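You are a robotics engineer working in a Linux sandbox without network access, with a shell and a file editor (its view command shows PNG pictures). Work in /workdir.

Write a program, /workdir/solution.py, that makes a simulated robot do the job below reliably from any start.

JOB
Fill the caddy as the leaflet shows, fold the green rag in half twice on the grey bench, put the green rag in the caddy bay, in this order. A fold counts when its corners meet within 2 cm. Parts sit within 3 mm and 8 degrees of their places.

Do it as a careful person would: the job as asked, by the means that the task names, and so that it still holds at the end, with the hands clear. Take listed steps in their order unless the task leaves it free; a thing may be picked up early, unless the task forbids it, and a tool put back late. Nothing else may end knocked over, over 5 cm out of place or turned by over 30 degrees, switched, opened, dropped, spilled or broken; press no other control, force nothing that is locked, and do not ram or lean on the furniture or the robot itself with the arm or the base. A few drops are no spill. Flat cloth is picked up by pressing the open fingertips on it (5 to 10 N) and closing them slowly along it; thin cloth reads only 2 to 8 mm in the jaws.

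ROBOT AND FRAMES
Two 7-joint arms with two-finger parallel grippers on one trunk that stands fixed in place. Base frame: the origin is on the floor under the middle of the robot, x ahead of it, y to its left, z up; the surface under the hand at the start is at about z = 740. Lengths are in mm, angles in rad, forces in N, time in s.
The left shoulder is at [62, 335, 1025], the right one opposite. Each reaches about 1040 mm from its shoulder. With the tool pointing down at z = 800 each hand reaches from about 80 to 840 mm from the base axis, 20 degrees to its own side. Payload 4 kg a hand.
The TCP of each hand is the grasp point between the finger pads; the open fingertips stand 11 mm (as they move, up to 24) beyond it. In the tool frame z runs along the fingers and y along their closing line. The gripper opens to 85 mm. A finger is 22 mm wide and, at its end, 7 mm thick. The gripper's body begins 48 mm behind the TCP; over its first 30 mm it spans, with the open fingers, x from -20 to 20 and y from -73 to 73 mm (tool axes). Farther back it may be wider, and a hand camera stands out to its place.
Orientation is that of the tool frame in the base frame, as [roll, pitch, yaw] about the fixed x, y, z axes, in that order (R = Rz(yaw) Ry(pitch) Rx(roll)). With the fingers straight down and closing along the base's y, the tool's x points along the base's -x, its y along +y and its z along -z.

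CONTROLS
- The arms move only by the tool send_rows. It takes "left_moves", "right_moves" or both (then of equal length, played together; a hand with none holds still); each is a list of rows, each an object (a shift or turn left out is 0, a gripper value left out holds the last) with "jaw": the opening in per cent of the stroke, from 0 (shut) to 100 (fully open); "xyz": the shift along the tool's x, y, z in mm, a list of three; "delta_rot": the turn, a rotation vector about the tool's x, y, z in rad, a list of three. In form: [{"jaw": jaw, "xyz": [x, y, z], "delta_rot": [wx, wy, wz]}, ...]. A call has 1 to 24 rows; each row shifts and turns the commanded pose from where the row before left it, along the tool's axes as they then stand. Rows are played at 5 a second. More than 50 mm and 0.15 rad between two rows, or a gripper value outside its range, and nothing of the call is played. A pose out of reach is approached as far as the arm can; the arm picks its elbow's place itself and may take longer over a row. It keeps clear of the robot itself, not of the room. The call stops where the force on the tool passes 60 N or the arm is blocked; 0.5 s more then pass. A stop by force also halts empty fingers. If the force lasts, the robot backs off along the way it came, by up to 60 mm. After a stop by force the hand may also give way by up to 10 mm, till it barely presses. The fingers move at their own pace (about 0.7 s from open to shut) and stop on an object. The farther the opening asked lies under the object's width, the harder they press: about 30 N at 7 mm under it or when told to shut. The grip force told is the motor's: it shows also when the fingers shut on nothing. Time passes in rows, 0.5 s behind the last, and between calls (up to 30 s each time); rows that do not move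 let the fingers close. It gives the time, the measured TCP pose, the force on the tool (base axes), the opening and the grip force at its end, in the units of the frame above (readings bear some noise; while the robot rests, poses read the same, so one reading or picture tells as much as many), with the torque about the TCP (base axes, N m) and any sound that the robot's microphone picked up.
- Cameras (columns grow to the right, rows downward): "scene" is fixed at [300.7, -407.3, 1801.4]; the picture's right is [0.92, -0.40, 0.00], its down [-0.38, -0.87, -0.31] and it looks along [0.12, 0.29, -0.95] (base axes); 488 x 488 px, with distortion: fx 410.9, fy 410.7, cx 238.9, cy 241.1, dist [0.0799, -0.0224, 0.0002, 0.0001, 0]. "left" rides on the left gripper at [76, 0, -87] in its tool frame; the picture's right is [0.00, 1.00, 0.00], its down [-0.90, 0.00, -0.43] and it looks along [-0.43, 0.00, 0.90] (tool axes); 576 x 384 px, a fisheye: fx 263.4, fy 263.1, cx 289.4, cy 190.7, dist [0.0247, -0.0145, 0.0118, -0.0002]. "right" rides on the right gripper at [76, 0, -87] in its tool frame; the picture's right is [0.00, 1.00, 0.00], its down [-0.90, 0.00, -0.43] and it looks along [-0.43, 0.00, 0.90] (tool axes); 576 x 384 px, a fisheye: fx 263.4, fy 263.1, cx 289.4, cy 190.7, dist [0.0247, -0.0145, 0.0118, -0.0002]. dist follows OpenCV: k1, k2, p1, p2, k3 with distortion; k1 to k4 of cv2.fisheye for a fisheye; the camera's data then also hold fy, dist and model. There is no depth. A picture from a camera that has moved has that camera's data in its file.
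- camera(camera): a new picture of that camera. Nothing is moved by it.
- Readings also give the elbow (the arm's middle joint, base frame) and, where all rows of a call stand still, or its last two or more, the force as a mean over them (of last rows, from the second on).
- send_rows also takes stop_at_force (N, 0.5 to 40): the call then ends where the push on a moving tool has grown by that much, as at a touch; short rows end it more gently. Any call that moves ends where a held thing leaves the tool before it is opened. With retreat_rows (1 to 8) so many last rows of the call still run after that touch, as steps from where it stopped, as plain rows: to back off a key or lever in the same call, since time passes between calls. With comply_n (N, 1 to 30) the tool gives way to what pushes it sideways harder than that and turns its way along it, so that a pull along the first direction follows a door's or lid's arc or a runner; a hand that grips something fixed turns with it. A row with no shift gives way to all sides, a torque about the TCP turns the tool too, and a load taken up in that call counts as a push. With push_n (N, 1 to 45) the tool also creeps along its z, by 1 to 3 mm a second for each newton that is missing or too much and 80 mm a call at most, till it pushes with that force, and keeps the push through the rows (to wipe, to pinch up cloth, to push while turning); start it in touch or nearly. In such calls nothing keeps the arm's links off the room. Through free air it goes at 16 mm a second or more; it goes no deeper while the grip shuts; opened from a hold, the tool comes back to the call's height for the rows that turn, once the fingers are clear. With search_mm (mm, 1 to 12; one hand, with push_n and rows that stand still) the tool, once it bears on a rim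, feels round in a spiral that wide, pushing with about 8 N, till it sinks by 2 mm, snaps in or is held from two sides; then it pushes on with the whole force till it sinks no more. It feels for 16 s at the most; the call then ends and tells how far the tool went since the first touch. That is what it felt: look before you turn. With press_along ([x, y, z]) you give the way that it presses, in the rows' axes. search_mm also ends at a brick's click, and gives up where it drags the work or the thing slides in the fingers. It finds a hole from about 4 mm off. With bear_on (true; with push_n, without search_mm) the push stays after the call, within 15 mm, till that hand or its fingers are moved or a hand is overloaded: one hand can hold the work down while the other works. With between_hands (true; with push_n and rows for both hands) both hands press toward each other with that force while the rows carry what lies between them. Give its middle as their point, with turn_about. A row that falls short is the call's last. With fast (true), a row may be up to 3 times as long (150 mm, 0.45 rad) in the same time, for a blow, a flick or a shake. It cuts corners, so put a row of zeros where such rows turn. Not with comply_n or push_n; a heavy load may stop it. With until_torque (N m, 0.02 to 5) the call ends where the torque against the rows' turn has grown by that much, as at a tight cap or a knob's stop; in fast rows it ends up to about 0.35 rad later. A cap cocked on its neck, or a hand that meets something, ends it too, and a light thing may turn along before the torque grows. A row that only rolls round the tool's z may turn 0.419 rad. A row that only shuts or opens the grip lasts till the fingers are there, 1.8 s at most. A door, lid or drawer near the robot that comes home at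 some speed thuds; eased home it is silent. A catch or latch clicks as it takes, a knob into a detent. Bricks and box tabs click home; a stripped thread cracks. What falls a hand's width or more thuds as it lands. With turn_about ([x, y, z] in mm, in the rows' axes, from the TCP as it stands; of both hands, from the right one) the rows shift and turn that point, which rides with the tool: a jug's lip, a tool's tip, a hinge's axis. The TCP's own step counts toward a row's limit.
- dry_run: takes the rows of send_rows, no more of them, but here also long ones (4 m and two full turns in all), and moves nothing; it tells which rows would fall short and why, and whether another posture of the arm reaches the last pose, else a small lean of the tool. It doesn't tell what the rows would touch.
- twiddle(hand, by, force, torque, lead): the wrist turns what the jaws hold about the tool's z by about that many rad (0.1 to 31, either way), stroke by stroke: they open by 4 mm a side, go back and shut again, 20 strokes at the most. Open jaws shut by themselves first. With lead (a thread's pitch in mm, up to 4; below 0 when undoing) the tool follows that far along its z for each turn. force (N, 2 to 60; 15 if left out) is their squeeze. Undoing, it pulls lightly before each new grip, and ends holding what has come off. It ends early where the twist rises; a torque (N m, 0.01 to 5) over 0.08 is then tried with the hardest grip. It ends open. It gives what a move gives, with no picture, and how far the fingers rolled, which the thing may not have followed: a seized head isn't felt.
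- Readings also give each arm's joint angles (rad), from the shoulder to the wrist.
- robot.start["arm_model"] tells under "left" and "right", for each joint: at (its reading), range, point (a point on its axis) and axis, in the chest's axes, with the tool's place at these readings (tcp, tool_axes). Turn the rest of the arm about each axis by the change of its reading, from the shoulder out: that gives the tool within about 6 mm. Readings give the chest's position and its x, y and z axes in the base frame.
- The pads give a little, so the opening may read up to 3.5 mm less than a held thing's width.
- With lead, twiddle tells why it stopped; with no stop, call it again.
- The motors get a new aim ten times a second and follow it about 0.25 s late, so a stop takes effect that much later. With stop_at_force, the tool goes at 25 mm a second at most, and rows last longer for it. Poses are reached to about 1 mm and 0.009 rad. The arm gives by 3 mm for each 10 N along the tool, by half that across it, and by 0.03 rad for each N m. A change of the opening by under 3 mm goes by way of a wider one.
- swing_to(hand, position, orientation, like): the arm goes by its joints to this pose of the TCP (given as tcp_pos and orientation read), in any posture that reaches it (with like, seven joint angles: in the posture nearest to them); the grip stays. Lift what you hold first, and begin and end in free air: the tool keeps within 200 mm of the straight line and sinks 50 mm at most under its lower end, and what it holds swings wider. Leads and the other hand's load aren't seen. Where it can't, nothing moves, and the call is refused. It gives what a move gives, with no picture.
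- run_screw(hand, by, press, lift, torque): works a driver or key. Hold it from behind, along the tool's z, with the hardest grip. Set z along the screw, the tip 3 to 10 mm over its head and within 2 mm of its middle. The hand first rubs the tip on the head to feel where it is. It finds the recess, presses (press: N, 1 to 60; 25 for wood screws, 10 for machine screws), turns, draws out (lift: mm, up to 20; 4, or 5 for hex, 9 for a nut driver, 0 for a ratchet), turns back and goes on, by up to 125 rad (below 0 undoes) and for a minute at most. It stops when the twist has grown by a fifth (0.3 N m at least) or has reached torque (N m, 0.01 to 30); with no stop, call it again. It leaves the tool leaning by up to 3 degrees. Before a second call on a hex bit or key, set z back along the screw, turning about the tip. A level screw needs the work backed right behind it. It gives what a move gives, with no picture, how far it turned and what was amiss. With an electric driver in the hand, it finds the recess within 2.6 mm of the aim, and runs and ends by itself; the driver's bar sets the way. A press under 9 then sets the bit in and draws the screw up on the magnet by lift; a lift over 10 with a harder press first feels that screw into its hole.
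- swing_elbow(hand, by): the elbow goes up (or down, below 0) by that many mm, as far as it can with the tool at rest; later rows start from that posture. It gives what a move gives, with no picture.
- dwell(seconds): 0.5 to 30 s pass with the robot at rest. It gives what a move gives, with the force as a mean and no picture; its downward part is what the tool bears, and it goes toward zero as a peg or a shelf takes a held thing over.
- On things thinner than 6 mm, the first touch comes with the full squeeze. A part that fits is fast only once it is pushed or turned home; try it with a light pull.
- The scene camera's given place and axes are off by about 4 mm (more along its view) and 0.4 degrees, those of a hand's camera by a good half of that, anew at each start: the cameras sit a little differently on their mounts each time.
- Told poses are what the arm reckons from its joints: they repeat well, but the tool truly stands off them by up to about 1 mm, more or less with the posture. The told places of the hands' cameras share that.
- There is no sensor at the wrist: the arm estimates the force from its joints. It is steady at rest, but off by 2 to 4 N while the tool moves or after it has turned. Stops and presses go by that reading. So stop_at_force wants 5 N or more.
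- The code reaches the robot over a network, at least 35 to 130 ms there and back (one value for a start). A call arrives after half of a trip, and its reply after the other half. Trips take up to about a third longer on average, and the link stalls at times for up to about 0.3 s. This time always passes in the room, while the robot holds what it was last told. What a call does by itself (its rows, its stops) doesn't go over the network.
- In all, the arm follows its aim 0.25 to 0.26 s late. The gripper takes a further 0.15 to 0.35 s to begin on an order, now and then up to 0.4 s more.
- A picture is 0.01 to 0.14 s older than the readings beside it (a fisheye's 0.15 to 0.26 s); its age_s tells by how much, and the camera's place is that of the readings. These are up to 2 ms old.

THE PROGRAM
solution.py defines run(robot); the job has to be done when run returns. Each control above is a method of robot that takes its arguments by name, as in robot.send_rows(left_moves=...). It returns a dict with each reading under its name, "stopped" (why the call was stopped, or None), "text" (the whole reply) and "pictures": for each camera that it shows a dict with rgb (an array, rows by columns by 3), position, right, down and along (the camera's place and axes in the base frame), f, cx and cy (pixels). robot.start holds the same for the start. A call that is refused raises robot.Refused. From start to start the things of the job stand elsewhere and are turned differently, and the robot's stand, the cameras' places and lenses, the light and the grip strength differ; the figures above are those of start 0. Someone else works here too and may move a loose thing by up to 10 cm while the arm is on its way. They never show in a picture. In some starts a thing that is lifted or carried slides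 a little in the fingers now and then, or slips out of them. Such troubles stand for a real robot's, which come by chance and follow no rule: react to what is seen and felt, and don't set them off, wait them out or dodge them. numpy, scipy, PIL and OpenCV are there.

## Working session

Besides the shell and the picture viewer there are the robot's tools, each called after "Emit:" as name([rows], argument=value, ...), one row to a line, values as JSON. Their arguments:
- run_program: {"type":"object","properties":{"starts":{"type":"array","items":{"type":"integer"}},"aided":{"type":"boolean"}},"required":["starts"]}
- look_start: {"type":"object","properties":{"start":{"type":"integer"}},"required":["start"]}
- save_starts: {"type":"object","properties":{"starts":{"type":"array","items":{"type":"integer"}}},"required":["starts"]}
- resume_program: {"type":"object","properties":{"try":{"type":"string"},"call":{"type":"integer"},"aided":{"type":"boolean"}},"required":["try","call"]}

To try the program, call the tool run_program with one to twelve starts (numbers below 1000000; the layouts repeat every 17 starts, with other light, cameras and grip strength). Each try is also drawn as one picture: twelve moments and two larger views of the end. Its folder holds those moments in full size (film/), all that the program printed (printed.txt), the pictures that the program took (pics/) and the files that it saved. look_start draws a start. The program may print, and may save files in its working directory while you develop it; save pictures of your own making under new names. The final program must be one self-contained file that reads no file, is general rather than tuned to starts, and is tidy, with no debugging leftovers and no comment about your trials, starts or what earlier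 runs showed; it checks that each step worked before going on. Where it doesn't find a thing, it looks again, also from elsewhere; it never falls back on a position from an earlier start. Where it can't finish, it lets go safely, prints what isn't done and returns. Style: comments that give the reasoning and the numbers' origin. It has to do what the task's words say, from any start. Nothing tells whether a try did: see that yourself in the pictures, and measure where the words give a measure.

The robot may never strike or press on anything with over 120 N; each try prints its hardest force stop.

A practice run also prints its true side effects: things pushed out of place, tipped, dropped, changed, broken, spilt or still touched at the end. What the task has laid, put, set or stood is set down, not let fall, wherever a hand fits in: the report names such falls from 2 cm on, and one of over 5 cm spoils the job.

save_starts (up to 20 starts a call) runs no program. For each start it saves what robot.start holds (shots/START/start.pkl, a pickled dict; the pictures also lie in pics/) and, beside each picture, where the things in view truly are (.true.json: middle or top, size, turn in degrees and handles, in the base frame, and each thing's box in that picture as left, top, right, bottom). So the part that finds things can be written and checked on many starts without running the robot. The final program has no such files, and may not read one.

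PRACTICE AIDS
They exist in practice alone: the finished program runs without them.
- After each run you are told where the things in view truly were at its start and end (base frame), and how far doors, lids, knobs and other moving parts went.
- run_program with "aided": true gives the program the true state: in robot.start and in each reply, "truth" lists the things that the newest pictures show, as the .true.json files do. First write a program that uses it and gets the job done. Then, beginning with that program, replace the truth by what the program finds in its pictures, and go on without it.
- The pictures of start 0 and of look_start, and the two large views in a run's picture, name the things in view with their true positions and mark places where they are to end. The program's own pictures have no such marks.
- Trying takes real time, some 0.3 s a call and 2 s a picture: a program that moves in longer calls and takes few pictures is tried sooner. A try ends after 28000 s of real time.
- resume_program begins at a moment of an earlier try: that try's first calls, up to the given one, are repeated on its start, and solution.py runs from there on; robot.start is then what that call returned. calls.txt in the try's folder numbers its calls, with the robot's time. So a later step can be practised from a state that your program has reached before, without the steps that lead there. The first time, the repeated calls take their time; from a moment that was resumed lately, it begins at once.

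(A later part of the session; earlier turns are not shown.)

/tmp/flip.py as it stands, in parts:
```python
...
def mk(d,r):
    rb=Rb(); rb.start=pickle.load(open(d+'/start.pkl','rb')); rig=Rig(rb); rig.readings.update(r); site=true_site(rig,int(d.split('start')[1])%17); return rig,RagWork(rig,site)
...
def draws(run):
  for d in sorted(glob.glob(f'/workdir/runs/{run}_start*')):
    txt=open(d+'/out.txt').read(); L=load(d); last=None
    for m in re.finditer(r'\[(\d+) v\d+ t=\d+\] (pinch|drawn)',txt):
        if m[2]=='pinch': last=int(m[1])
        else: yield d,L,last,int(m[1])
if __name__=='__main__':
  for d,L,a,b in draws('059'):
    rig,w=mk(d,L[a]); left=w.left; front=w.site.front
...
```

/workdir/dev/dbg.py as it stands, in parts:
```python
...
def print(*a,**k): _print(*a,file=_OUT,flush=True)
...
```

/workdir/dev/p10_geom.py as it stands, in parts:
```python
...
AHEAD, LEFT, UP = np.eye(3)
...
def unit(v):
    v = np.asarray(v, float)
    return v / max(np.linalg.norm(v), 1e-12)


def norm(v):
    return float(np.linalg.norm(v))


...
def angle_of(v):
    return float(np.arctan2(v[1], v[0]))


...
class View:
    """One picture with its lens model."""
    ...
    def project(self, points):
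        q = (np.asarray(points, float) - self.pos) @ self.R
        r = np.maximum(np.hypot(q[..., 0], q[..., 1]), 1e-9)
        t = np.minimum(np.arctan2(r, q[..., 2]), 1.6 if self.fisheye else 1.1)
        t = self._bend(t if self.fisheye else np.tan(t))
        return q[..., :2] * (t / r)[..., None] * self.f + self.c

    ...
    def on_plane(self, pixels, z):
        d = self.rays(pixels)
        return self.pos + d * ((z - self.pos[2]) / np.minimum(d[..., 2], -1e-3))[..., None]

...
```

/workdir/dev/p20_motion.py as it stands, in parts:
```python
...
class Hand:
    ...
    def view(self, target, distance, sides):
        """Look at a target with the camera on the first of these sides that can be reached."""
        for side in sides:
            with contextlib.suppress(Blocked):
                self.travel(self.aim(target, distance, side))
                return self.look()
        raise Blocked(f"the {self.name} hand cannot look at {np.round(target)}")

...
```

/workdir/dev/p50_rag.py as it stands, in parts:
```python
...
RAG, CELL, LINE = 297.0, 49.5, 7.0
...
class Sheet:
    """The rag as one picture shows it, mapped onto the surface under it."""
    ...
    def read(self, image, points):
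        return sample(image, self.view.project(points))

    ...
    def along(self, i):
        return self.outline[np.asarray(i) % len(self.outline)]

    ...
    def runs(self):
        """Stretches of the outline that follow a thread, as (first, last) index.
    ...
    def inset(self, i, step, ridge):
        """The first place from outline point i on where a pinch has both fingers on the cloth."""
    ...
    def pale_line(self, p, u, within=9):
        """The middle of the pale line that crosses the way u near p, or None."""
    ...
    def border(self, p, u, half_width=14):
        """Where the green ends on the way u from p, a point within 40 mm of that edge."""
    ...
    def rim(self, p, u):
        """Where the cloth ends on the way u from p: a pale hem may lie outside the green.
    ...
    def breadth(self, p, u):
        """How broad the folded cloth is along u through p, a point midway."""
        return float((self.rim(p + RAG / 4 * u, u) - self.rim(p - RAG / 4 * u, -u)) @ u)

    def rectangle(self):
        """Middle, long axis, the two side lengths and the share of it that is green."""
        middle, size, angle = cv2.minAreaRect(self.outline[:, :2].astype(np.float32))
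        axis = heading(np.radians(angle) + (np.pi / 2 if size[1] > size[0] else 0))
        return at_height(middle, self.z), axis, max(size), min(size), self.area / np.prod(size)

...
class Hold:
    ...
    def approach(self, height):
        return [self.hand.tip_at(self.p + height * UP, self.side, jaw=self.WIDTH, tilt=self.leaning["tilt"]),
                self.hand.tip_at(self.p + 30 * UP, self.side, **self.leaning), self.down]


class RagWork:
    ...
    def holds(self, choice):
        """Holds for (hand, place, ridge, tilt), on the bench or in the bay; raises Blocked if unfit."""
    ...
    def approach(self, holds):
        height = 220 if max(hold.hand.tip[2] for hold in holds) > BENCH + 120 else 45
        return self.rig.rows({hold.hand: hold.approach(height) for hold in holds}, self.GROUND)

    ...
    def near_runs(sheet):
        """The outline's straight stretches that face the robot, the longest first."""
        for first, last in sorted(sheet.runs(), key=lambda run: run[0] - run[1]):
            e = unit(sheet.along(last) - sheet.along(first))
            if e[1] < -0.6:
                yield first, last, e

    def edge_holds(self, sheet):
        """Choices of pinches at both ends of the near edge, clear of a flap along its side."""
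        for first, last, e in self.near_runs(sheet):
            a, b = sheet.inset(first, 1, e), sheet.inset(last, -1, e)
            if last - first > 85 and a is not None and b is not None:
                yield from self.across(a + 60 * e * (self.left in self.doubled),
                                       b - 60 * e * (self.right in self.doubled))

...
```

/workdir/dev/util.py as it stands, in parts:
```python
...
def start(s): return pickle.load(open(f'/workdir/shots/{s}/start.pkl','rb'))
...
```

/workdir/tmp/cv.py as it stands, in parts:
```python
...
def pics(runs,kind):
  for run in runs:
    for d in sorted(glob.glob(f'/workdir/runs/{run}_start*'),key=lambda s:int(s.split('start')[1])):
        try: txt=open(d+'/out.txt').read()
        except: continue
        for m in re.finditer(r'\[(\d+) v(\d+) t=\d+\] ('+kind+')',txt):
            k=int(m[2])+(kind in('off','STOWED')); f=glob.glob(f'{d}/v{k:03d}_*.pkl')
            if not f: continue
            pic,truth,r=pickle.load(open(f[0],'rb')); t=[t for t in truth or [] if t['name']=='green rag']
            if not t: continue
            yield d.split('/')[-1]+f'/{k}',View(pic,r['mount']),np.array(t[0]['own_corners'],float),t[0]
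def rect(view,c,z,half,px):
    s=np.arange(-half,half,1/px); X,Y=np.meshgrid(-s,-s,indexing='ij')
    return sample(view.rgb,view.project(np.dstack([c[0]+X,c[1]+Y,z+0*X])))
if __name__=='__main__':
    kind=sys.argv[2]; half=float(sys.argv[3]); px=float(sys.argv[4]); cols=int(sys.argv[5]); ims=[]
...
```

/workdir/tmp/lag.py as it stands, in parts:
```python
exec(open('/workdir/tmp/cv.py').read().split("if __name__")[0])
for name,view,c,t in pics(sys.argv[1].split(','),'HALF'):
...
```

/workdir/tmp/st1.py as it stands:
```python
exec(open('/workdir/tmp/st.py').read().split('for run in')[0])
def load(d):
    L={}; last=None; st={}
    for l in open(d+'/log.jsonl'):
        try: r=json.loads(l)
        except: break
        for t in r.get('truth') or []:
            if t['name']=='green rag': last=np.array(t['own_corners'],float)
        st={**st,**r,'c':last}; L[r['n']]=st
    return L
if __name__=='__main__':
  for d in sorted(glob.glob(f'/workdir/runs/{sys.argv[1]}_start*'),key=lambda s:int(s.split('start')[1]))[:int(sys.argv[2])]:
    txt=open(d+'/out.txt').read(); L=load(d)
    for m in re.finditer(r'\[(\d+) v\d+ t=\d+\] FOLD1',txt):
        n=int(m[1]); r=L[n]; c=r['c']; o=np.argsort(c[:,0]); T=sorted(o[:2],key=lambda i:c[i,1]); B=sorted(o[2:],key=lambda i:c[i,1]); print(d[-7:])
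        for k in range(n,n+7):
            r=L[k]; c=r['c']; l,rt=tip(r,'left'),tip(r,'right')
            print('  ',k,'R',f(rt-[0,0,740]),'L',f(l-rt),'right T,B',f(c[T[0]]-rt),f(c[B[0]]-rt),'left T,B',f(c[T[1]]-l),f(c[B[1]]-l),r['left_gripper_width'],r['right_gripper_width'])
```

View /workdir/tmp/a.png

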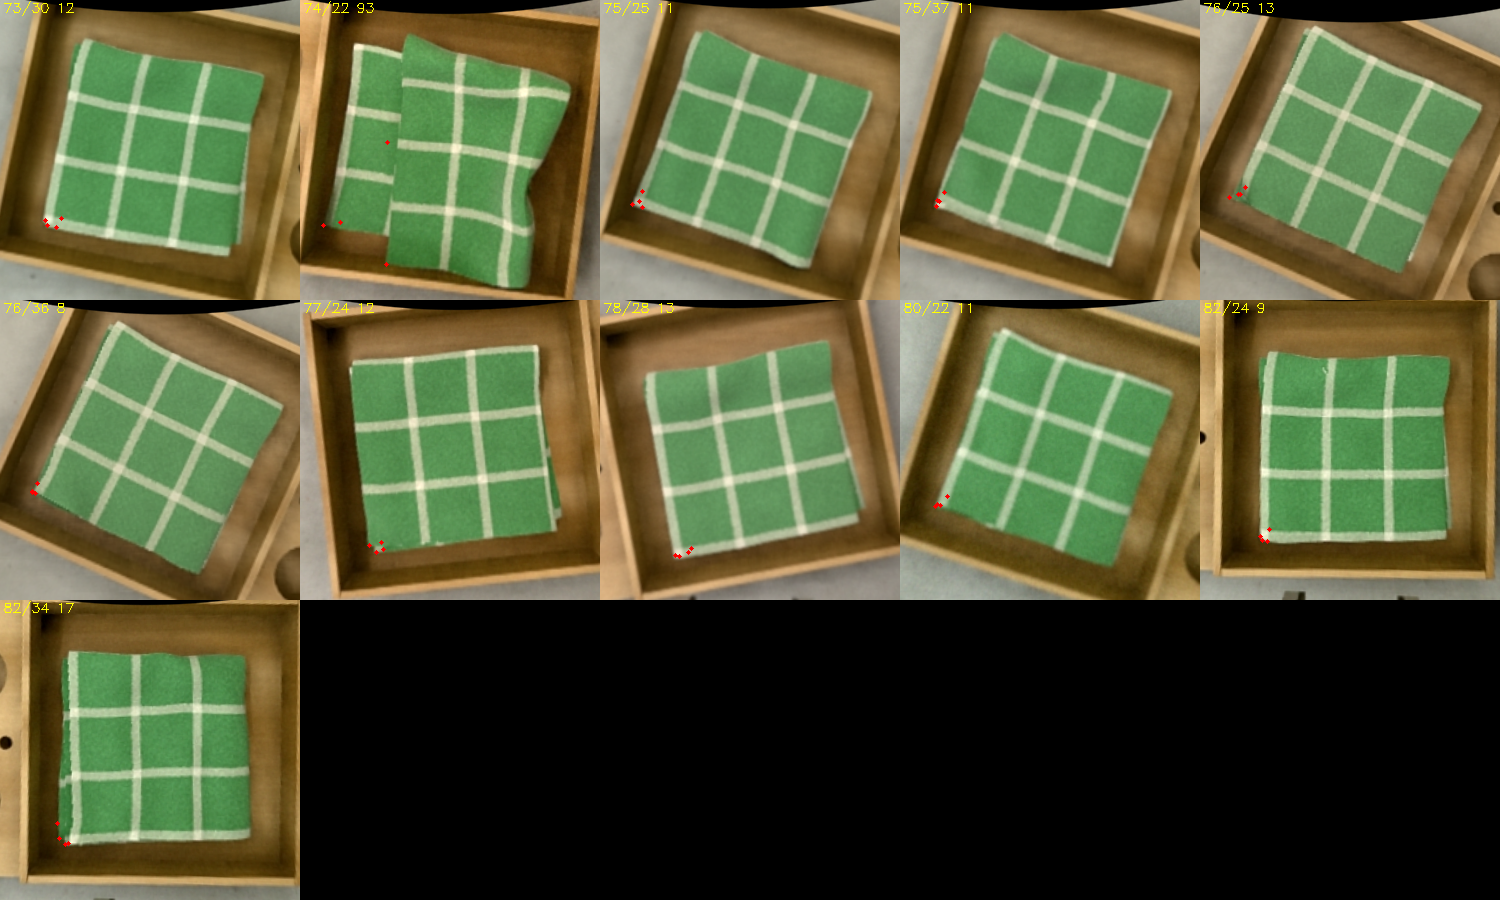

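```bash
cd /workdir; export OMP_NUM_THREADS=1; cat > /tmp/v.py <<'EOF'
exec(open('/workdir/tmp/cv.py').read().split("if __name__")[0])
ims=[]
for a in sys.argv[3:]:
    d,k=a.split('/'); f=glob.glob(f'/workdir/runs/{d}/v{int(k):03d}_*.pkl')[0]; pic,truth,r=pickle.load(open(f,'rb')); view=View(pic,r['mount'])
    t=[t for t in truth or [] if t['name']=='green rag']; half=float(sys.argv[1]); px=float(sys.argv[2])
    mid=np.array(t[0]['centre']) if t else Sheet(view).middle; im=rect(view,mid,742,half,px).copy(); im=np.clip(im*(170/np.percentile(im,90)),0,255).astype(np.uint8)
    for c in (t[0]['own_corners'] if t else []):
        p=view.on_plane(view.project(np.array(c)),742); cv2.circle(im,(int((mid[1]-p[1]+half)*px),int((mid[0]-p[0]+half)*px)),3,(255,0,0),-1)
    cv2.putText(im,a,(3,12),0,0.45,(255,255,0),1); ims.append(im)
while len(ims)%4: ims.append(0*ims[0])
cv2.imwrite('/workdir/tmp/a.png',np.vstack([np.hstack(ims[i:i+4]) for i in range(0,len(ims),4)])[...,::-1])
EOF
python3 /tmp/v.py 190 1 061_start74/17 061_start74/18 061_start74/20 061_start76/31 061_start73/20 061_start83/22 061_start75/35 061_start78/26; python3 - <<'EOF'
exec(open('/workdir/tmp/st1.py').read().split("if __name__")[0])
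for s,n in ((73,149),(83,186),(75,327),(78,220)):
    L=load(f'/workdir/runs/061_start{s}')
    print(s,[(k,L[k]['control'][:5],L[k]['left_gripper_width'],L[k]['left_finger_force'],np.round(L[k]['left_force']).tolist()) for k in range(n-1,n+4)])
EOF
head -30 runs/061_start73/calls.txt; ls runs/061_start73 runs/061_start73/pics | head -60
```

```text
73 [(148, 'send_', 14.0, 36.2, [-2.0, 2.0, -0.0]), (149, 'send_', 14.0, 35.7, [-2.0, 2.0, -0.0]), (150, 'send_', 36.0, 0.0, [-2.0, 2.0, -1.0]), (151, 'send_', 36.0, 0.1, [-2.0, 2.0, -1.0]), (152, 'swing', 36.0, 0.0, [-2.0, 2.0, -1.0])]
83 [(185, 'send_', 10.8, 40.9, [-2.0, 1.0, -0.0]), (186, 'send_', 10.8, 40.1, [-2.0, 1.0, -1.0]), (187, 'send_', 36.0, 0.0, [-1.0, 1.0, -1.0]), (188, 'send_', 36.0, 0.1, [-1.0, 1.0, -1.0]), (189, 'send_', 36.0, 0.1, [-2.0, -1.0, -1.0])]
75 [(326, 'send_', 10.4, 25.8, [-3.0, -4.0, 3.0]), (327, 'send_', 10.4, 26.4, [-3.0, -4.0, 4.0]), (328, 'send_', 4.1, 28.3, [1.0, -0.0, -0.0]), (329, 'send_', 4.1, 29.2, [-1.0, -0.0, -1.0]), (330, 'dwell', 4.1, 29.1, [-0.0, -0.0, -1.0])]
78 [(219, 'send_', 8.8, 5.6, [-1.0, -1.0, 1.0]), (220, 'send_', 8.8, 5.0, [-0.0, -1.0, 1.0]), (221, 'send_', 5.2, 31.6, [-2.0, -2.0, 2.0]), (222, 'send_', 4.8, 30.9, [0.0, -1.0, 2.0]), (223, 'dwell', 4.8, 30.9, [1.0, -1.0, 2.0])]
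1 5.5 s send_rows
2 7.3 s send_rows
3 8.8 s swing_elbow
4 14.2 s send_rows
5 16.1 s send_rows
6 17.2 s dwell
7 17.4 s camera
8 18.5 s dwell
9 18.6 s camera
10 28.1 s send_rows
11 29.2 s dwell
12 29.4 s camera
13 31.8 s send_rows
14 32.9 s dwell
15 33.0 s camera
16 35.3 s send_rows
17 36.5 s dwell
18 36.6 s camera
19 39.2 s send_rows
20 40.4 s dwell
21 40.6 s camera
22 47.6 s send_rows
23 48.8 s dwell
24 48.9 s camera
25 54.4 s send_rows
26 55.7 s send_rows
27 56.8 s dwell
28 56.9 s camera
29 58.6 s swing_elbow
30 63.3 s send_rows
runs/061_start73:
calls.txt
film
film.png
log.jsonl
out.txt
pics
printed.txt
solution.py
start.pkl
v001_7l.pkl
v002_9r.pkl
v003_12r.pkl
v004_15r.pkl
v005_18r.pkl
v006_21r.pkl
v007_24r.pkl
v008_28r.pkl
v009_33l.pkl
v010_37l.pkl
v011_42l.pkl
v012_45l.pkl
v013_56r.pkl
v014_72r.pkl
v015_87r.pkl
v016_103l.pkl
v017_119l.pkl
v018_134l.pkl
v019_140l.pkl
v020_146l.pkl
v021_163r.pkl
v022_167l.pkl
v023_179r.pkl
v024_195l.pkl
v025_211l.pkl
v026_226l.pkl
v027_232l.pkl
v028_238l.pkl
v029_245l.pkl
v030_251l.pkl

runs/061_start73/pics:
000_left.json
000_left.png
000_right.json
000_right.png
000_scene.json
000_scene.png
009_left.json
009_left.png
011_right.json
011_right.png
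015_right.json
015_right.png
018_right.json
018_right.png
022_right.json
022_right.png
026_right.json
026_right.png
```

View /workdir/tmp/a.png

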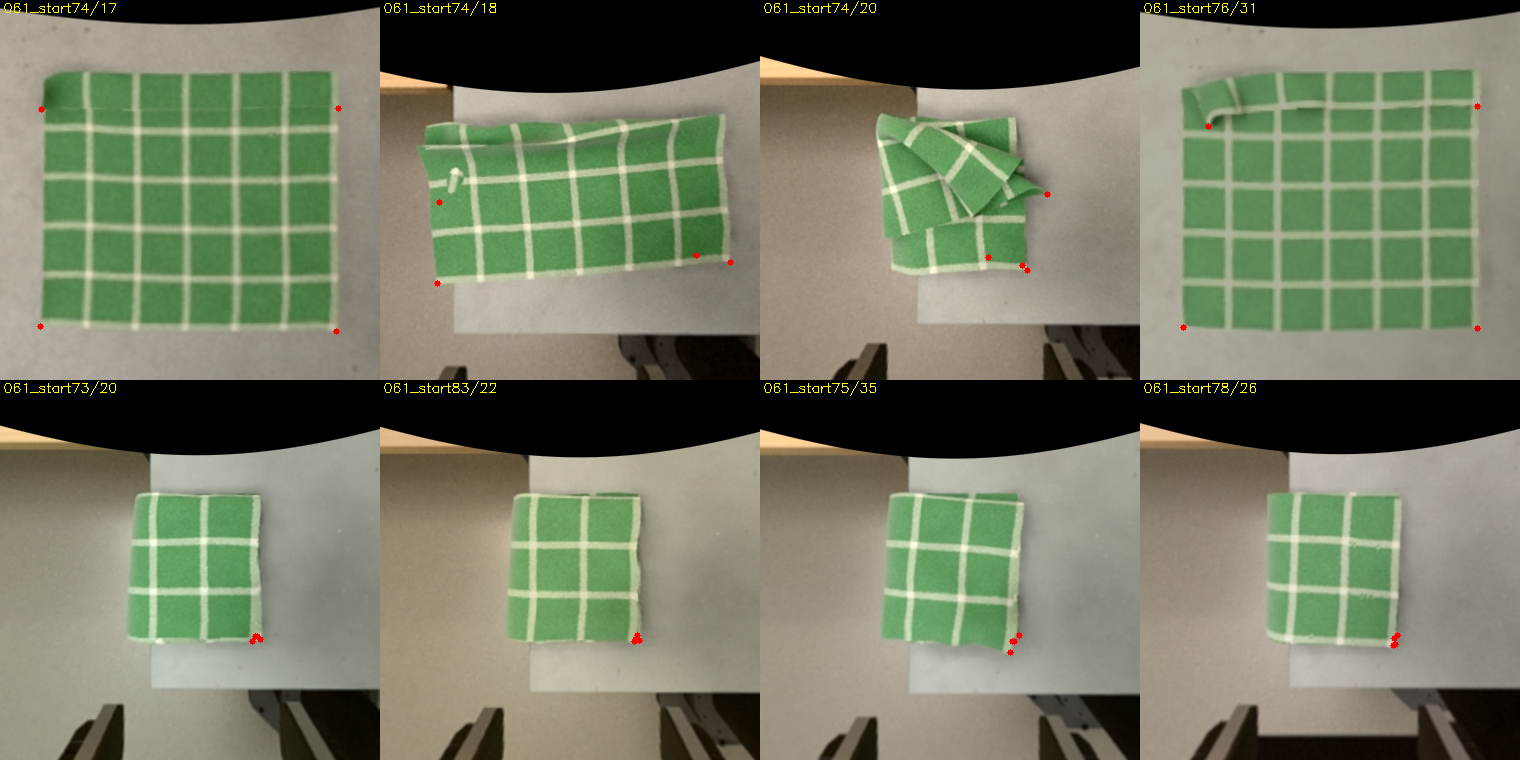

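```bash
cd /workdir; export OMP_NUM_THREADS=1; cat > /tmp/hf.py <<'EOF'
exec(open('/workdir/tmp/cv.py').read().split("if __name__")[0])
for name,view,c,t in pics(sys.argv[1].split(','),'HALF'):
    sheet=Sheet(view); middle,axis,long,short,filled=sheet.rectangle(); e=axis*np.sign(axis[1]); n=np.cross(e,UP)
    o=np.argsort(c[:,1]); d=[norm((c[i]-c[j])[:2]) for i,j in (o[:2],o[2:])]
    try:
        B=[sheet.breadth(middle+y*e,n) for y in (-120,-70,0,70,95)]
        far=[]
        for y in (-120,-70,70,95):
            p=sheet.border(middle+y*e-RAG/4*n,-n); l=sheet.pale_line(p+95.5*n,n,12); q=sheet.rim(middle+y*e+RAG/4*n,n)
            far.append((np.nan,np.nan) if l is None else ((l-p)@n,(q-l)@n))
    except Trouble as x: print(name,x); continue
    far=np.array(far)
    print(f'{name:16s}',np.round(d).astype(int),f'{long:.0f} {short:.0f} {filled:.2f} ang {angle_of(e):.2f}',np.round(B).astype(int),far[:,0].round(),far[:,1].round())
EOF
python3 /tmp/hf.py 057,058,059,060,061
```

```text
059_start34/47   [10  7] 297 144 0.93 ang 1.58 [146 146 144 144 144] [95. 96. 95. 96.] [45. 44. 43. 42.]
059_start37/45   [6 1] 288 146 0.96 ang 1.58 [146 146 146 145 146] [94. 94. 94. 95.] [52. 52. 51. 51.]
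059_start43/44   [12  7] 299 144 0.94 ang 1.58 [145 145 145 144 144] [94. 94. 93. 93.] [51. 51. 51. 51.]
059_start43/55   [7 7] 298 145 0.94 ang 1.57 [146 145 146 145 142] [96. 95. 95. 91.] [51. 51. 51. 51.]
059_start44/48   [10  3] 295 144 0.96 ang 1.57 [146 146 146 146 145] [96. 96. 96. 95.] [45. 44. 44. 44.]
059_start45/40   [10  8] 298 143 0.94 ang 1.60 [145 144 144 146 145] [96. 96. 95. 94.] [44. 43. 45. 43.]
059_start45/55   [15 13] 300 143 0.94 ang 1.62 [144 144 145 144 144] [96. 95. 94. 94.] [43. 43. 44. 44.]
059_start47/51   [7 7] 293 143 0.96 ang 1.56 [146 147 146 145 145] [96. 96. 94. 94.] [44. 45. 45. 45.]
059_start48/51   [7 3] 299 146 0.94 ang 1.57 [146 145 146 145 144] [96. 95. 94. 94.] [51. 50. 51. 50.]
059_start49/51   [10  8] 295 145 0.94 ang 1.58 [145 144 144 144 144] [95. 94. 94. 95.] [50. 50. 50. 50.]
059_start50/44   [11  7] 296 144 0.94 ang 1.56 [146 144 145 143 142] [96. 95. 94. 93.] [44. 44. 43. 42.]
060_start51/26   [9 9] 295 145 0.95 ang 1.62 [145 144 146 146 145] [94. 94. 94. 94.] [51. 51. 51. 51.]
060_start53/24   [12 10] 297 146 0.94 ang 1.62 [146 145 144 144 145] [96. 95. 94. 94.] [51. 51. 51. 51.]
060_start54/17   [11  5] 290 143 0.97 ang 1.57 [146 146 147 146 146] [96. 96. 95. 95.] [43. 45. 44. 44.]
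060_start56/23   [8 4] 299 145 0.94 ang 1.58 [144 146 146 146 145] [94. 96. 94. 94.] [50. 51. 51. 51.]
060_start57/18   [7 5] 286 147 0.96 ang 1.59 [144 144 145 145 146] [94. 94. 95. 95.] [51. 51. 50. 51.]
060_start57/33   [14 17] 299 144 0.93 ang 1.71 [124 139 143 145 145] [93. 94. 94. 94.] [30. 45. 51. 51.]
060_start61/22   [6 4] 294 144 0.95 ang 1.57 [145 146 146 146 146] [96. 96. 95. 95.] [44. 45. 44. 43.]
060_start64/27   [3 4] 291 145 0.96 ang 1.56 [145 148 146 145 146] [96. 98. 96. 96.] [45. 44. 44. 44.]
060_start65/30   [11 13] 300 144 0.94 ang 1.58 [143 146 145 145 145] [95. 96. 95. 95.] [42. 43. 44. 43.]
060_start67/19   [7 8] 298 143 0.95 ang 1.57 [146 146 146 145 143] [96. 96. 95. 94.] [43. 45. 43. 42.]
060_start67/35   [6 7] 298 144 0.95 ang 1.56 [146 146 144 144 145] [96. 96. 94. 95.] [44. 44. 44. 43.]
060_start72/22   [ 9 13] 292 147 0.94 ang 1.57 [145 145 145 144 144] [95. 95. 94. 94.] [51. 50. 50. 50.]
061_start73/18   [8 8] 298 144 0.93 ang 1.58 [144 145 144 144 144] [95. 95. 95. 95.] [43. 44. 42. 42.]
061_start73/26   [ 8 10] 297 145 0.95 ang 1.57 [146 146 146 146 144] [96. 96. 94. 94.] [50. 50. 51. 50.]
061_start74/18   [34 80] 302 151 0.92 ang 1.62 [144 148 149 151 152] [95. 94. 94. 93.] [43. 48. 51. 52.]
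061_start75/21   [6 8] 300 143 0.94 ang 1.56 [145 147 147 144 144] [96. 96. 95. 95.] [43. 45. 42. 42.]
061_start75/33   [9 5] 289 144 0.96 ang 1.56 [147 147 147 145 146] [96. 97. 96. 96.] [45. 44. 44. 43.]
061_start76/21   [ 7 19] 298 146 0.95 ang 1.58 [146 145 143 145 144] [97. 95. 95. 95.] [50. 50. 50. 50.]
061_start76/32   [ 6 13] 298 146 0.95 ang 1.57 [145 146 146 144 143] [96. 95. 94. 95.] [51. 51. 50. 49.]
061_start77/20   [1 8] 287 146 0.96 ang 1.57 [146 147 145 147 147] [96. 96. 96. 95.] [45. 45. 44. 44.]
061_start78/24   [4 3] 290 146 0.96 ang 1.57 [147 147 147 145 145] [95. 96. 94. 94.] [52. 52. 51. 50.]
061_start80/18   [9 4] 287 147 0.95 ang 1.57 [148 147 146 144 144] [96. 95. 92. 92.] [52. 52. 51. 51.]
061_start82/20   [6 9] 297 144 0.95 ang 1.57 [146 145 144 144 144] [96. 96. 93. 93.] [51. 50. 50. 51.]
061_start82/30   [ 6 17] 296 144 0.92 ang 1.55 [145 144 144 144 144] [95. 93. 94. 94.] [50. 51. 50. 50.]
061_start83/20   [5 4] 294 143 0.95 ang 1.58 [146 145 144 145 146] [97. 96. 95. 95.] [43. 44. 44. 44.]
```

```bash
cd /workdir; export OMP_NUM_THREADS=1; sed -i 's/len(ims)%4/len(ims)%5/; s/i+4\]) for i in range(0,len(ims),4)/i+5]) for i in range(0,len(ims),5)/' /tmp/v.py; python3 /tmp/v.py 210 0.75 061_start79/{16,17,27,28,29} 061_start78/{18,19} 061_start76/{16,17} 061_start74/28 061_start75/{16,17,18,19,20} 061_start75/{30,31,32} 061_start80/29 061_start81/17 061_start79/{21,24} 061_start83/{27,29,31}
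```

```text
(no output)
```

View /workdir/tmp/a.png

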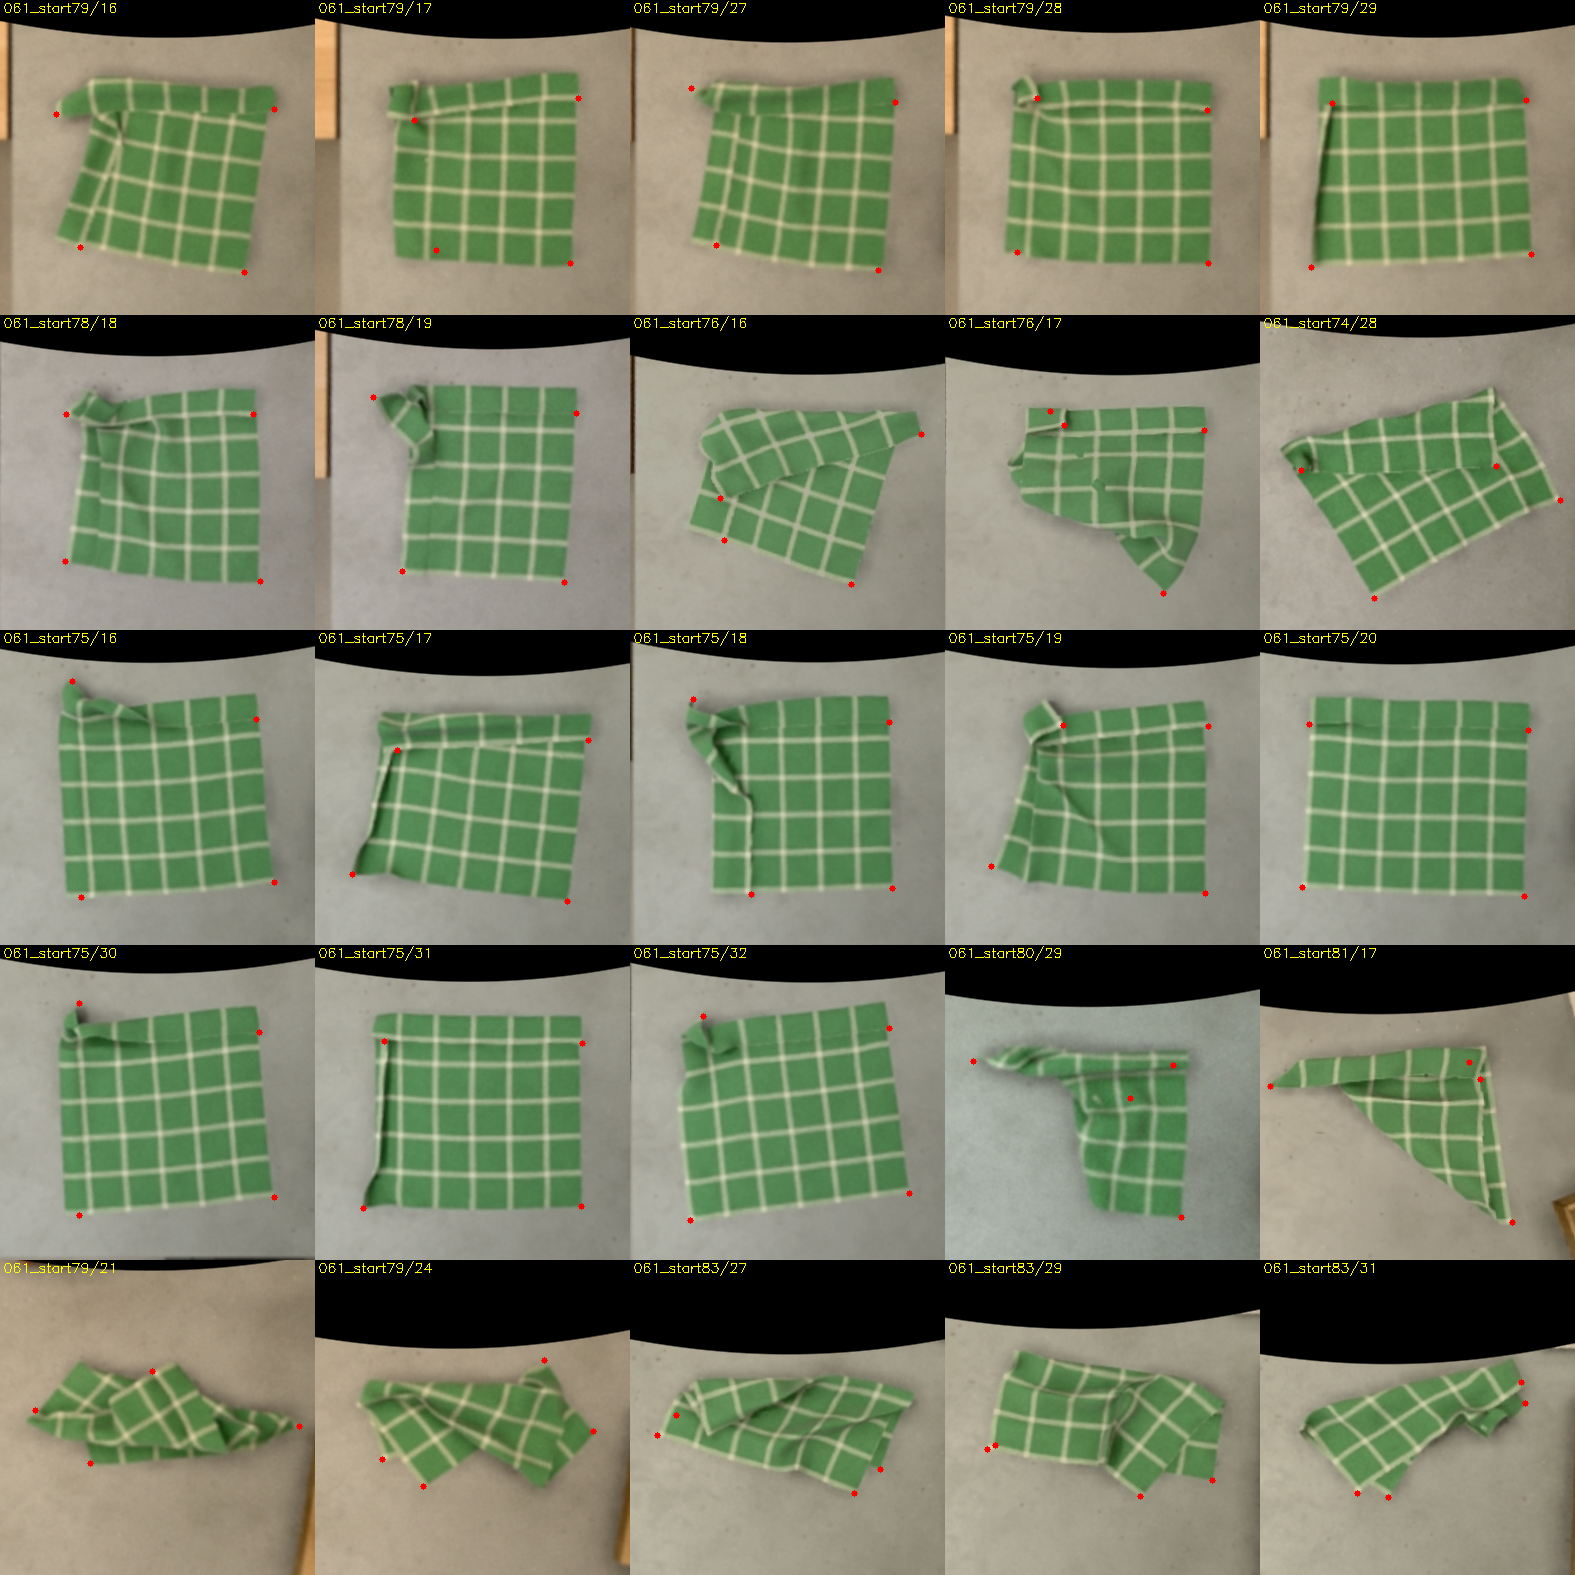

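```bash
cd /workdir; export OMP_NUM_THREADS=1; cat > /tmp/op.py <<'EOF'
exec(open('/workdir/tmp/cv.py').read().split("if __name__")[0])
out=[]
for name,view,c,t in pics(sys.argv[1].split(','),'OPEN'):
    if t['lies_open']<0.52: continue
    try: sheet=Sheet(view)
    except Trouble: continue
    rs=[]
    for first,last in sheet.runs():
        e=unit(sheet.along(last)-sheet.along(first)); a,b=sheet.inset(first,1,e),sheet.inset(last,-1,e)
        rs.append((int(last-first),round(angle_of(e),1),a is not None,b is not None))
    print(name,t['lies_open'],rs); out.append(name)
print(' '.join(out))
EOF
python3 /tmp/op.py 058,059,060,061 | tee /tmp/op.txt; python3 /tmp/v.py 210 0.75 $(tail -1 /tmp/op.txt)
```

```text
059_start38/75 0.52 [(123, -2.9, True, True), (100, 1.0, True, True)]
059_start43/39 0.6 [(75, -1.8, True, True), (110, -0.0, True, True), (71, 1.4, True, True), (76, -1.7, True, True), (92, -3.0, True, True)]
059_start44/43 0.65 [(92, -1.8, True, True), (101, 1.4, True, True), (126, -3.0, True, True), (125, -0.2, True, True)]
059_start47/37 0.57 [(100, -3.1, True, True), (74, -1.8, True, True)]
059_start47/46 0.55 [(122, -0.9, True, True), (125, -3.0, True, True), (122, 1.7, True, True)]
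059_start48/46 0.56 [(80, 1.6, True, True), (84, -1.7, True, True), (77, -2.9, True, True), (125, -0.1, True, True)]
059_start49/46 0.63 [(86, -2.0, True, True), (72, -0.5, True, True)]
059_start50/38 0.56 [(122, 1.5, True, True), (84, -1.6, True, True), (104, -0.1, True, True), (77, -2.9, True, True)]
060_start51/21 0.61 [(44, -3.0, True, True), (124, 1.6, True, True), (107, -0.3, True, True), (98, -1.8, True, True)]
060_start64/21 0.66 [(108, -0.0, True, True), (100, -1.5, True, True), (114, 1.6, True, True), (71, 2.9, True, True)]
060_start65/17 0.52 [(60, -2.6, True, True), (76, -0.7, True, True), (37, 2.5, True, True)]
060_start65/21 0.74 [(125, -0.1, True, True), (112, 1.6, True, True), (126, -1.6, True, True), (93, -3.1, True, True)]
060_start66/25 0.72 [(125, -1.6, True, True), (97, 3.0, True, True), (114, 1.6, True, True), (126, -0.1, True, True)]
060_start67/29 0.71 [(107, -2.7, True, True), (150, -1.0, True, True), (87, 0.8, True, True)]
060_start72/16 0.55 [(75, 0.2, True, True), (84, -1.5, True, True), (70, -2.8, True, True)]
061_start74/28 0.68 [(99, -2.6, True, True), (144, -1.1, True, True), (73, 0.5, True, True), (128, 1.8, True, True)]
061_start76/17 0.52 [(122, -0.2, True, True), (121, 1.6, True, True), (65, -1.9, True, True)]
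061_start78/19 0.67 [(80, 3.1, True, True), (100, -1.6, True, True), (117, 1.6, True, True), (126, -0.1, True, True)]
061_start79/17 0.69 [(124, -0.1, True, True), (100, -3.1, True, True), (121, -1.6, True, True), (112, 1.6, True, True)]
059_start38/75 059_start43/39 059_start44/43 059_start47/37 059_start47/46 059_start48/46 059_start49/46 059_start50/38 060_start51/21 060_start64/21 060_start65/17 060_start65/21 060_start66/25 060_start67/29 060_start72/16 061_start74/28 061_start76/17 061_start78/19 061_start79/17
```

View /workdir/tmp/a.png

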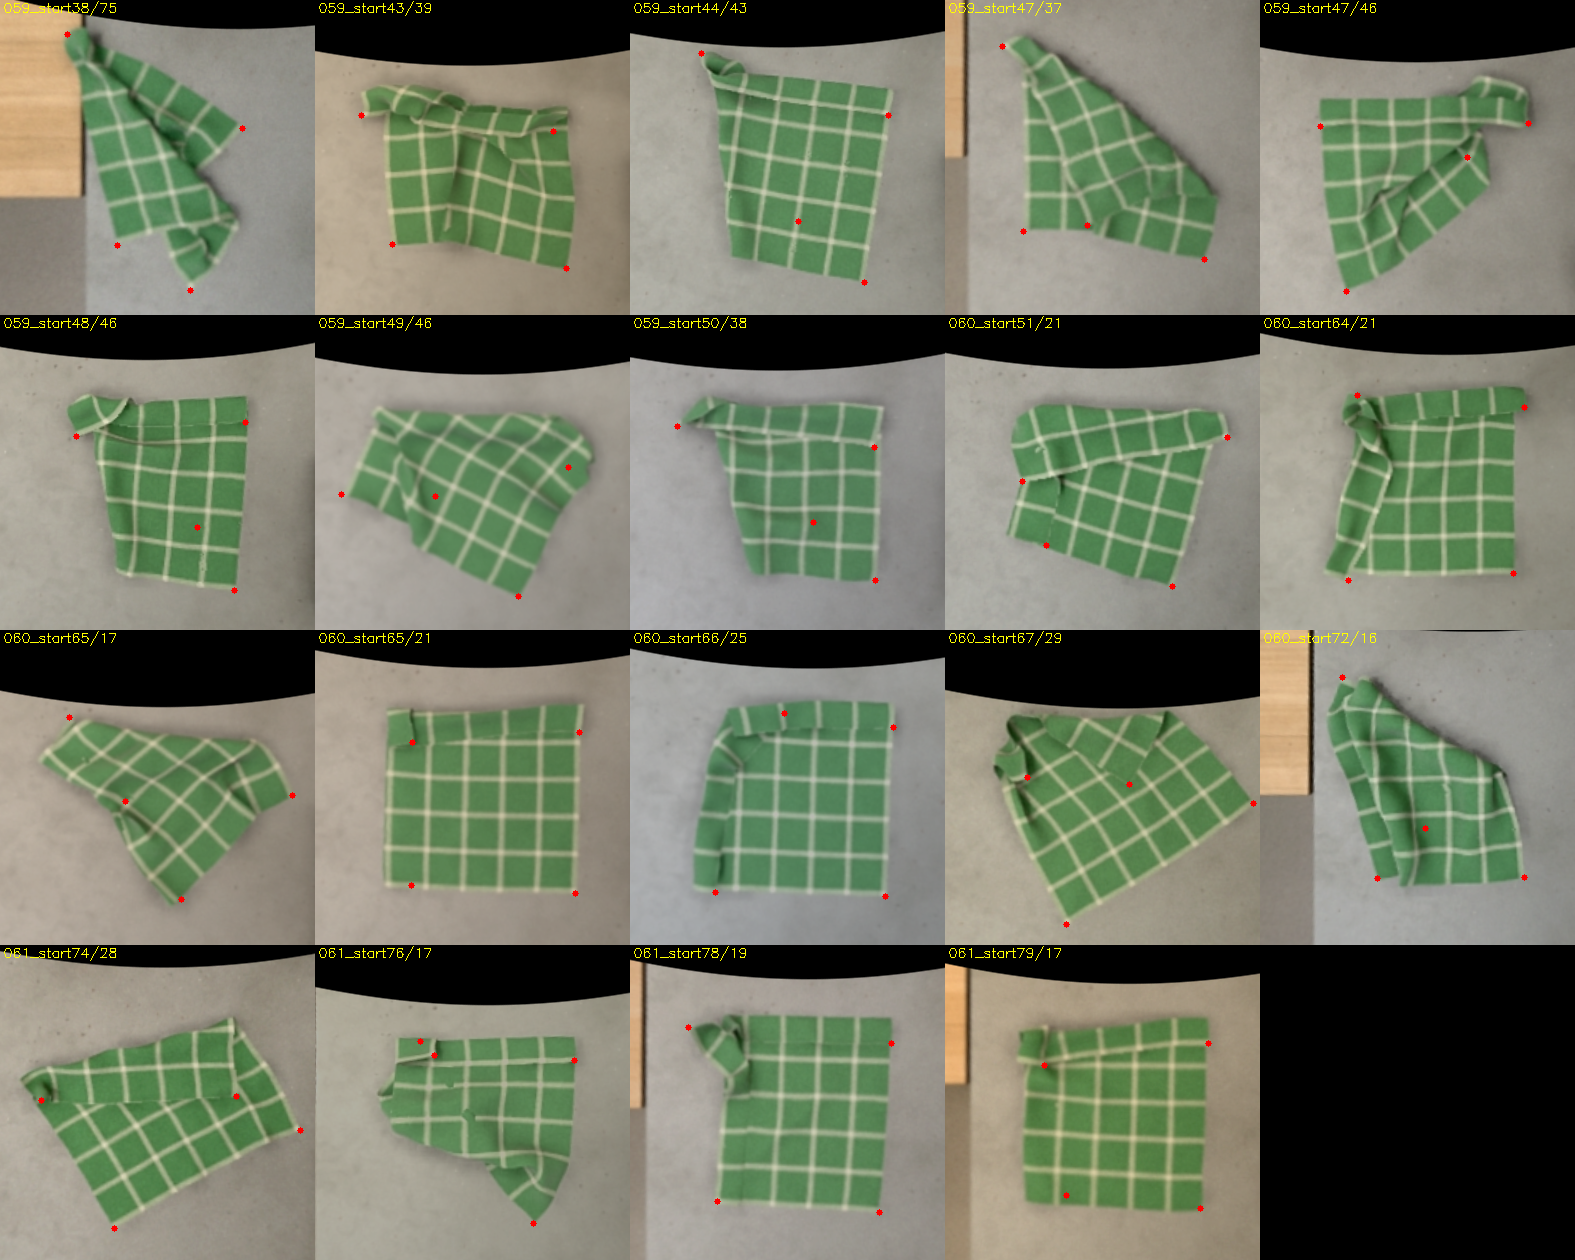

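```bash
cd /workdir; export OMP_NUM_THREADS=1; cat > /tmp/op2.py <<'EOF'
exec(open('/tmp/flip.py').read().split("if __name__=='__main__':\n  for d,L,a,b")[0])
def cases(runs,kind='OPEN'):
  for run in runs:
    for d in sorted(glob.glob(f'/workdir/runs/{run}_start*')):
        try: txt=open(d+'/out.txt').read(); L=load(d)
        except: continue
        for m in re.finditer(r'\[(\d+) v(\d+) t=\d+\] '+kind,txt):
            pic,truth,r=pickle.load(open(glob.glob(f'{d}/v{int(m[2]):03d}_*.pkl')[0],'rb')); t=[t for t in truth or [] if t['name']=='green rag']
            before=txt[:m.start()]; since=before[before.rfind('OPEN'):]
            yield d,int(m[2]),L[int(m[1])],View(pic,r['mount']),t[0] if t else None,since
if __name__=='__main__':
  for d,k,r,view,t,since in cases(sys.argv[1].split(',')):
    if not t or t['lies_open']<0.52: continue
    rig,w=mk(d,r); sheet=Sheet(view); why=[]
    pins=re.findall(r'pinch 6.5 L w([\d.]+) \S+ R w([\d.]+)',since)
    if pins: w.doubled=[h for h,x in zip(rig.hands,pins[-1]) if float(x)>2.7]
    for choice in w.edge_holds(sheet):
        try: w.approach(w.holds(choice)); why.append('ok')
        except Blocked as e: why.append((str(e),[(c[1][:2]-[w.site.front,0]).round().tolist() for c in choice]))
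    print(d[-11:],k,'F',w.site.front,'low',round(w.low),'pins',len(pins),[h.name for h in w.doubled],[(int(b-a),e.round(1)[:2].tolist()) for a,b,e in w.near_runs(sheet)],why,'TROUBLE' in since)
EOF
python3 /tmp/op2.py 059,060,061
```

```text
059_start38 75 F 210 low 149 pins 0 [] [] [] False
059_start43 39 F 310 low 16 pins 0 [] [(76, [-0.1, -1.0]), (75, [-0.2, -1.0])] [] False
059_start44 43 F 260 low -33 pins 0 [] [(92, [-0.2, -1.0])] [('the way is blocked by the other arm', [[173.0, 238.0], [145.0, 94.0]])] False
059_start47 37 F 210 low 59 pins 0 [] [(74, [-0.2, -1.0])] [] False
059_start47 46 F 210 low 59 pins 1 ['right'] [(122, [0.6, -0.8])] [('the way is blocked by the other arm', [[202.0, 366.0], [283.0, 263.0]])] False
059_start48 46 F 360 low -28 pins 0 [] [(84, [-0.1, -1.0])] [] False
059_start49 46 F 360 low -19 pins 0 [] [(86, [-0.4, -0.9])] [('the way is blocked by the other arm', [[178.0, 284.0], [117.0, 164.0]])] False
059_start50 38 F 360 low 18 pins 0 [] [(84, [-0.1, -1.0])] [] False
060_start51 21 F 310 low 93 pins 0 [] [(98, [-0.3, -1.0])] [('the way is blocked by the other arm', [[175.0, 404.0], [128.0, 253.0]])] False
060_start64 21 F 210 low 59 pins 1 ['left'] [(100, [0.0, -1.0])] [('the way is blocked by the other arm', [[213.0, 314.0], [213.0, 212.0]])] False
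060_start65 17 F 360 low -28 pins 0 [] [(76, [0.7, -0.7])] [] False
060_start65 21 F 360 low -28 pins 1 ['left'] [(126, [-0.0, -1.0])] [('the way is blocked by the other arm', [[122.0, 253.0], [116.0, 100.0]])] False
060_start66 25 F 360 low -19 pins 1 ['left'] [(125, [-0.0, -1.0])] [('the way is blocked by the other arm', [[116.0, 286.0], [112.0, 135.0]])] False
060_start67 29 F 360 low 18 pins 0 [] [(150, [0.5, -0.8])] [('the right hand cannot reach [634. 113. 765.]', [[133.0, 333.0], [274.0, 113.0]])] False
060_start72 16 F 210 low 149 pins 0 [] [(84, [0.0, -1.0])] [] True
061_start74 28 F 360 low 59 pins 0 [] [(144, [0.5, -0.9])] [('the right hand cannot reach [634. 138. 765.]', [[157.0, 359.0], [274.0, 138.0]])] False
061_start76 17 F 360 low 39 pins 1 ['left'] [(65, [-0.3, -0.9])] [] False
061_start78 19 F 260 low -33 pins 1 [] [(100, [0.0, -1.0])] [('the way is blocked by the other arm', [[155.0, 267.0], [145.0, 106.0]])] False
061_start79 17 F 360 low 82 pins 1 ['left'] [(121, [-0.1, -1.0])] [('the way is blocked by the other arm', [[115.0, 351.0], [107.0, 208.0]])] False
```

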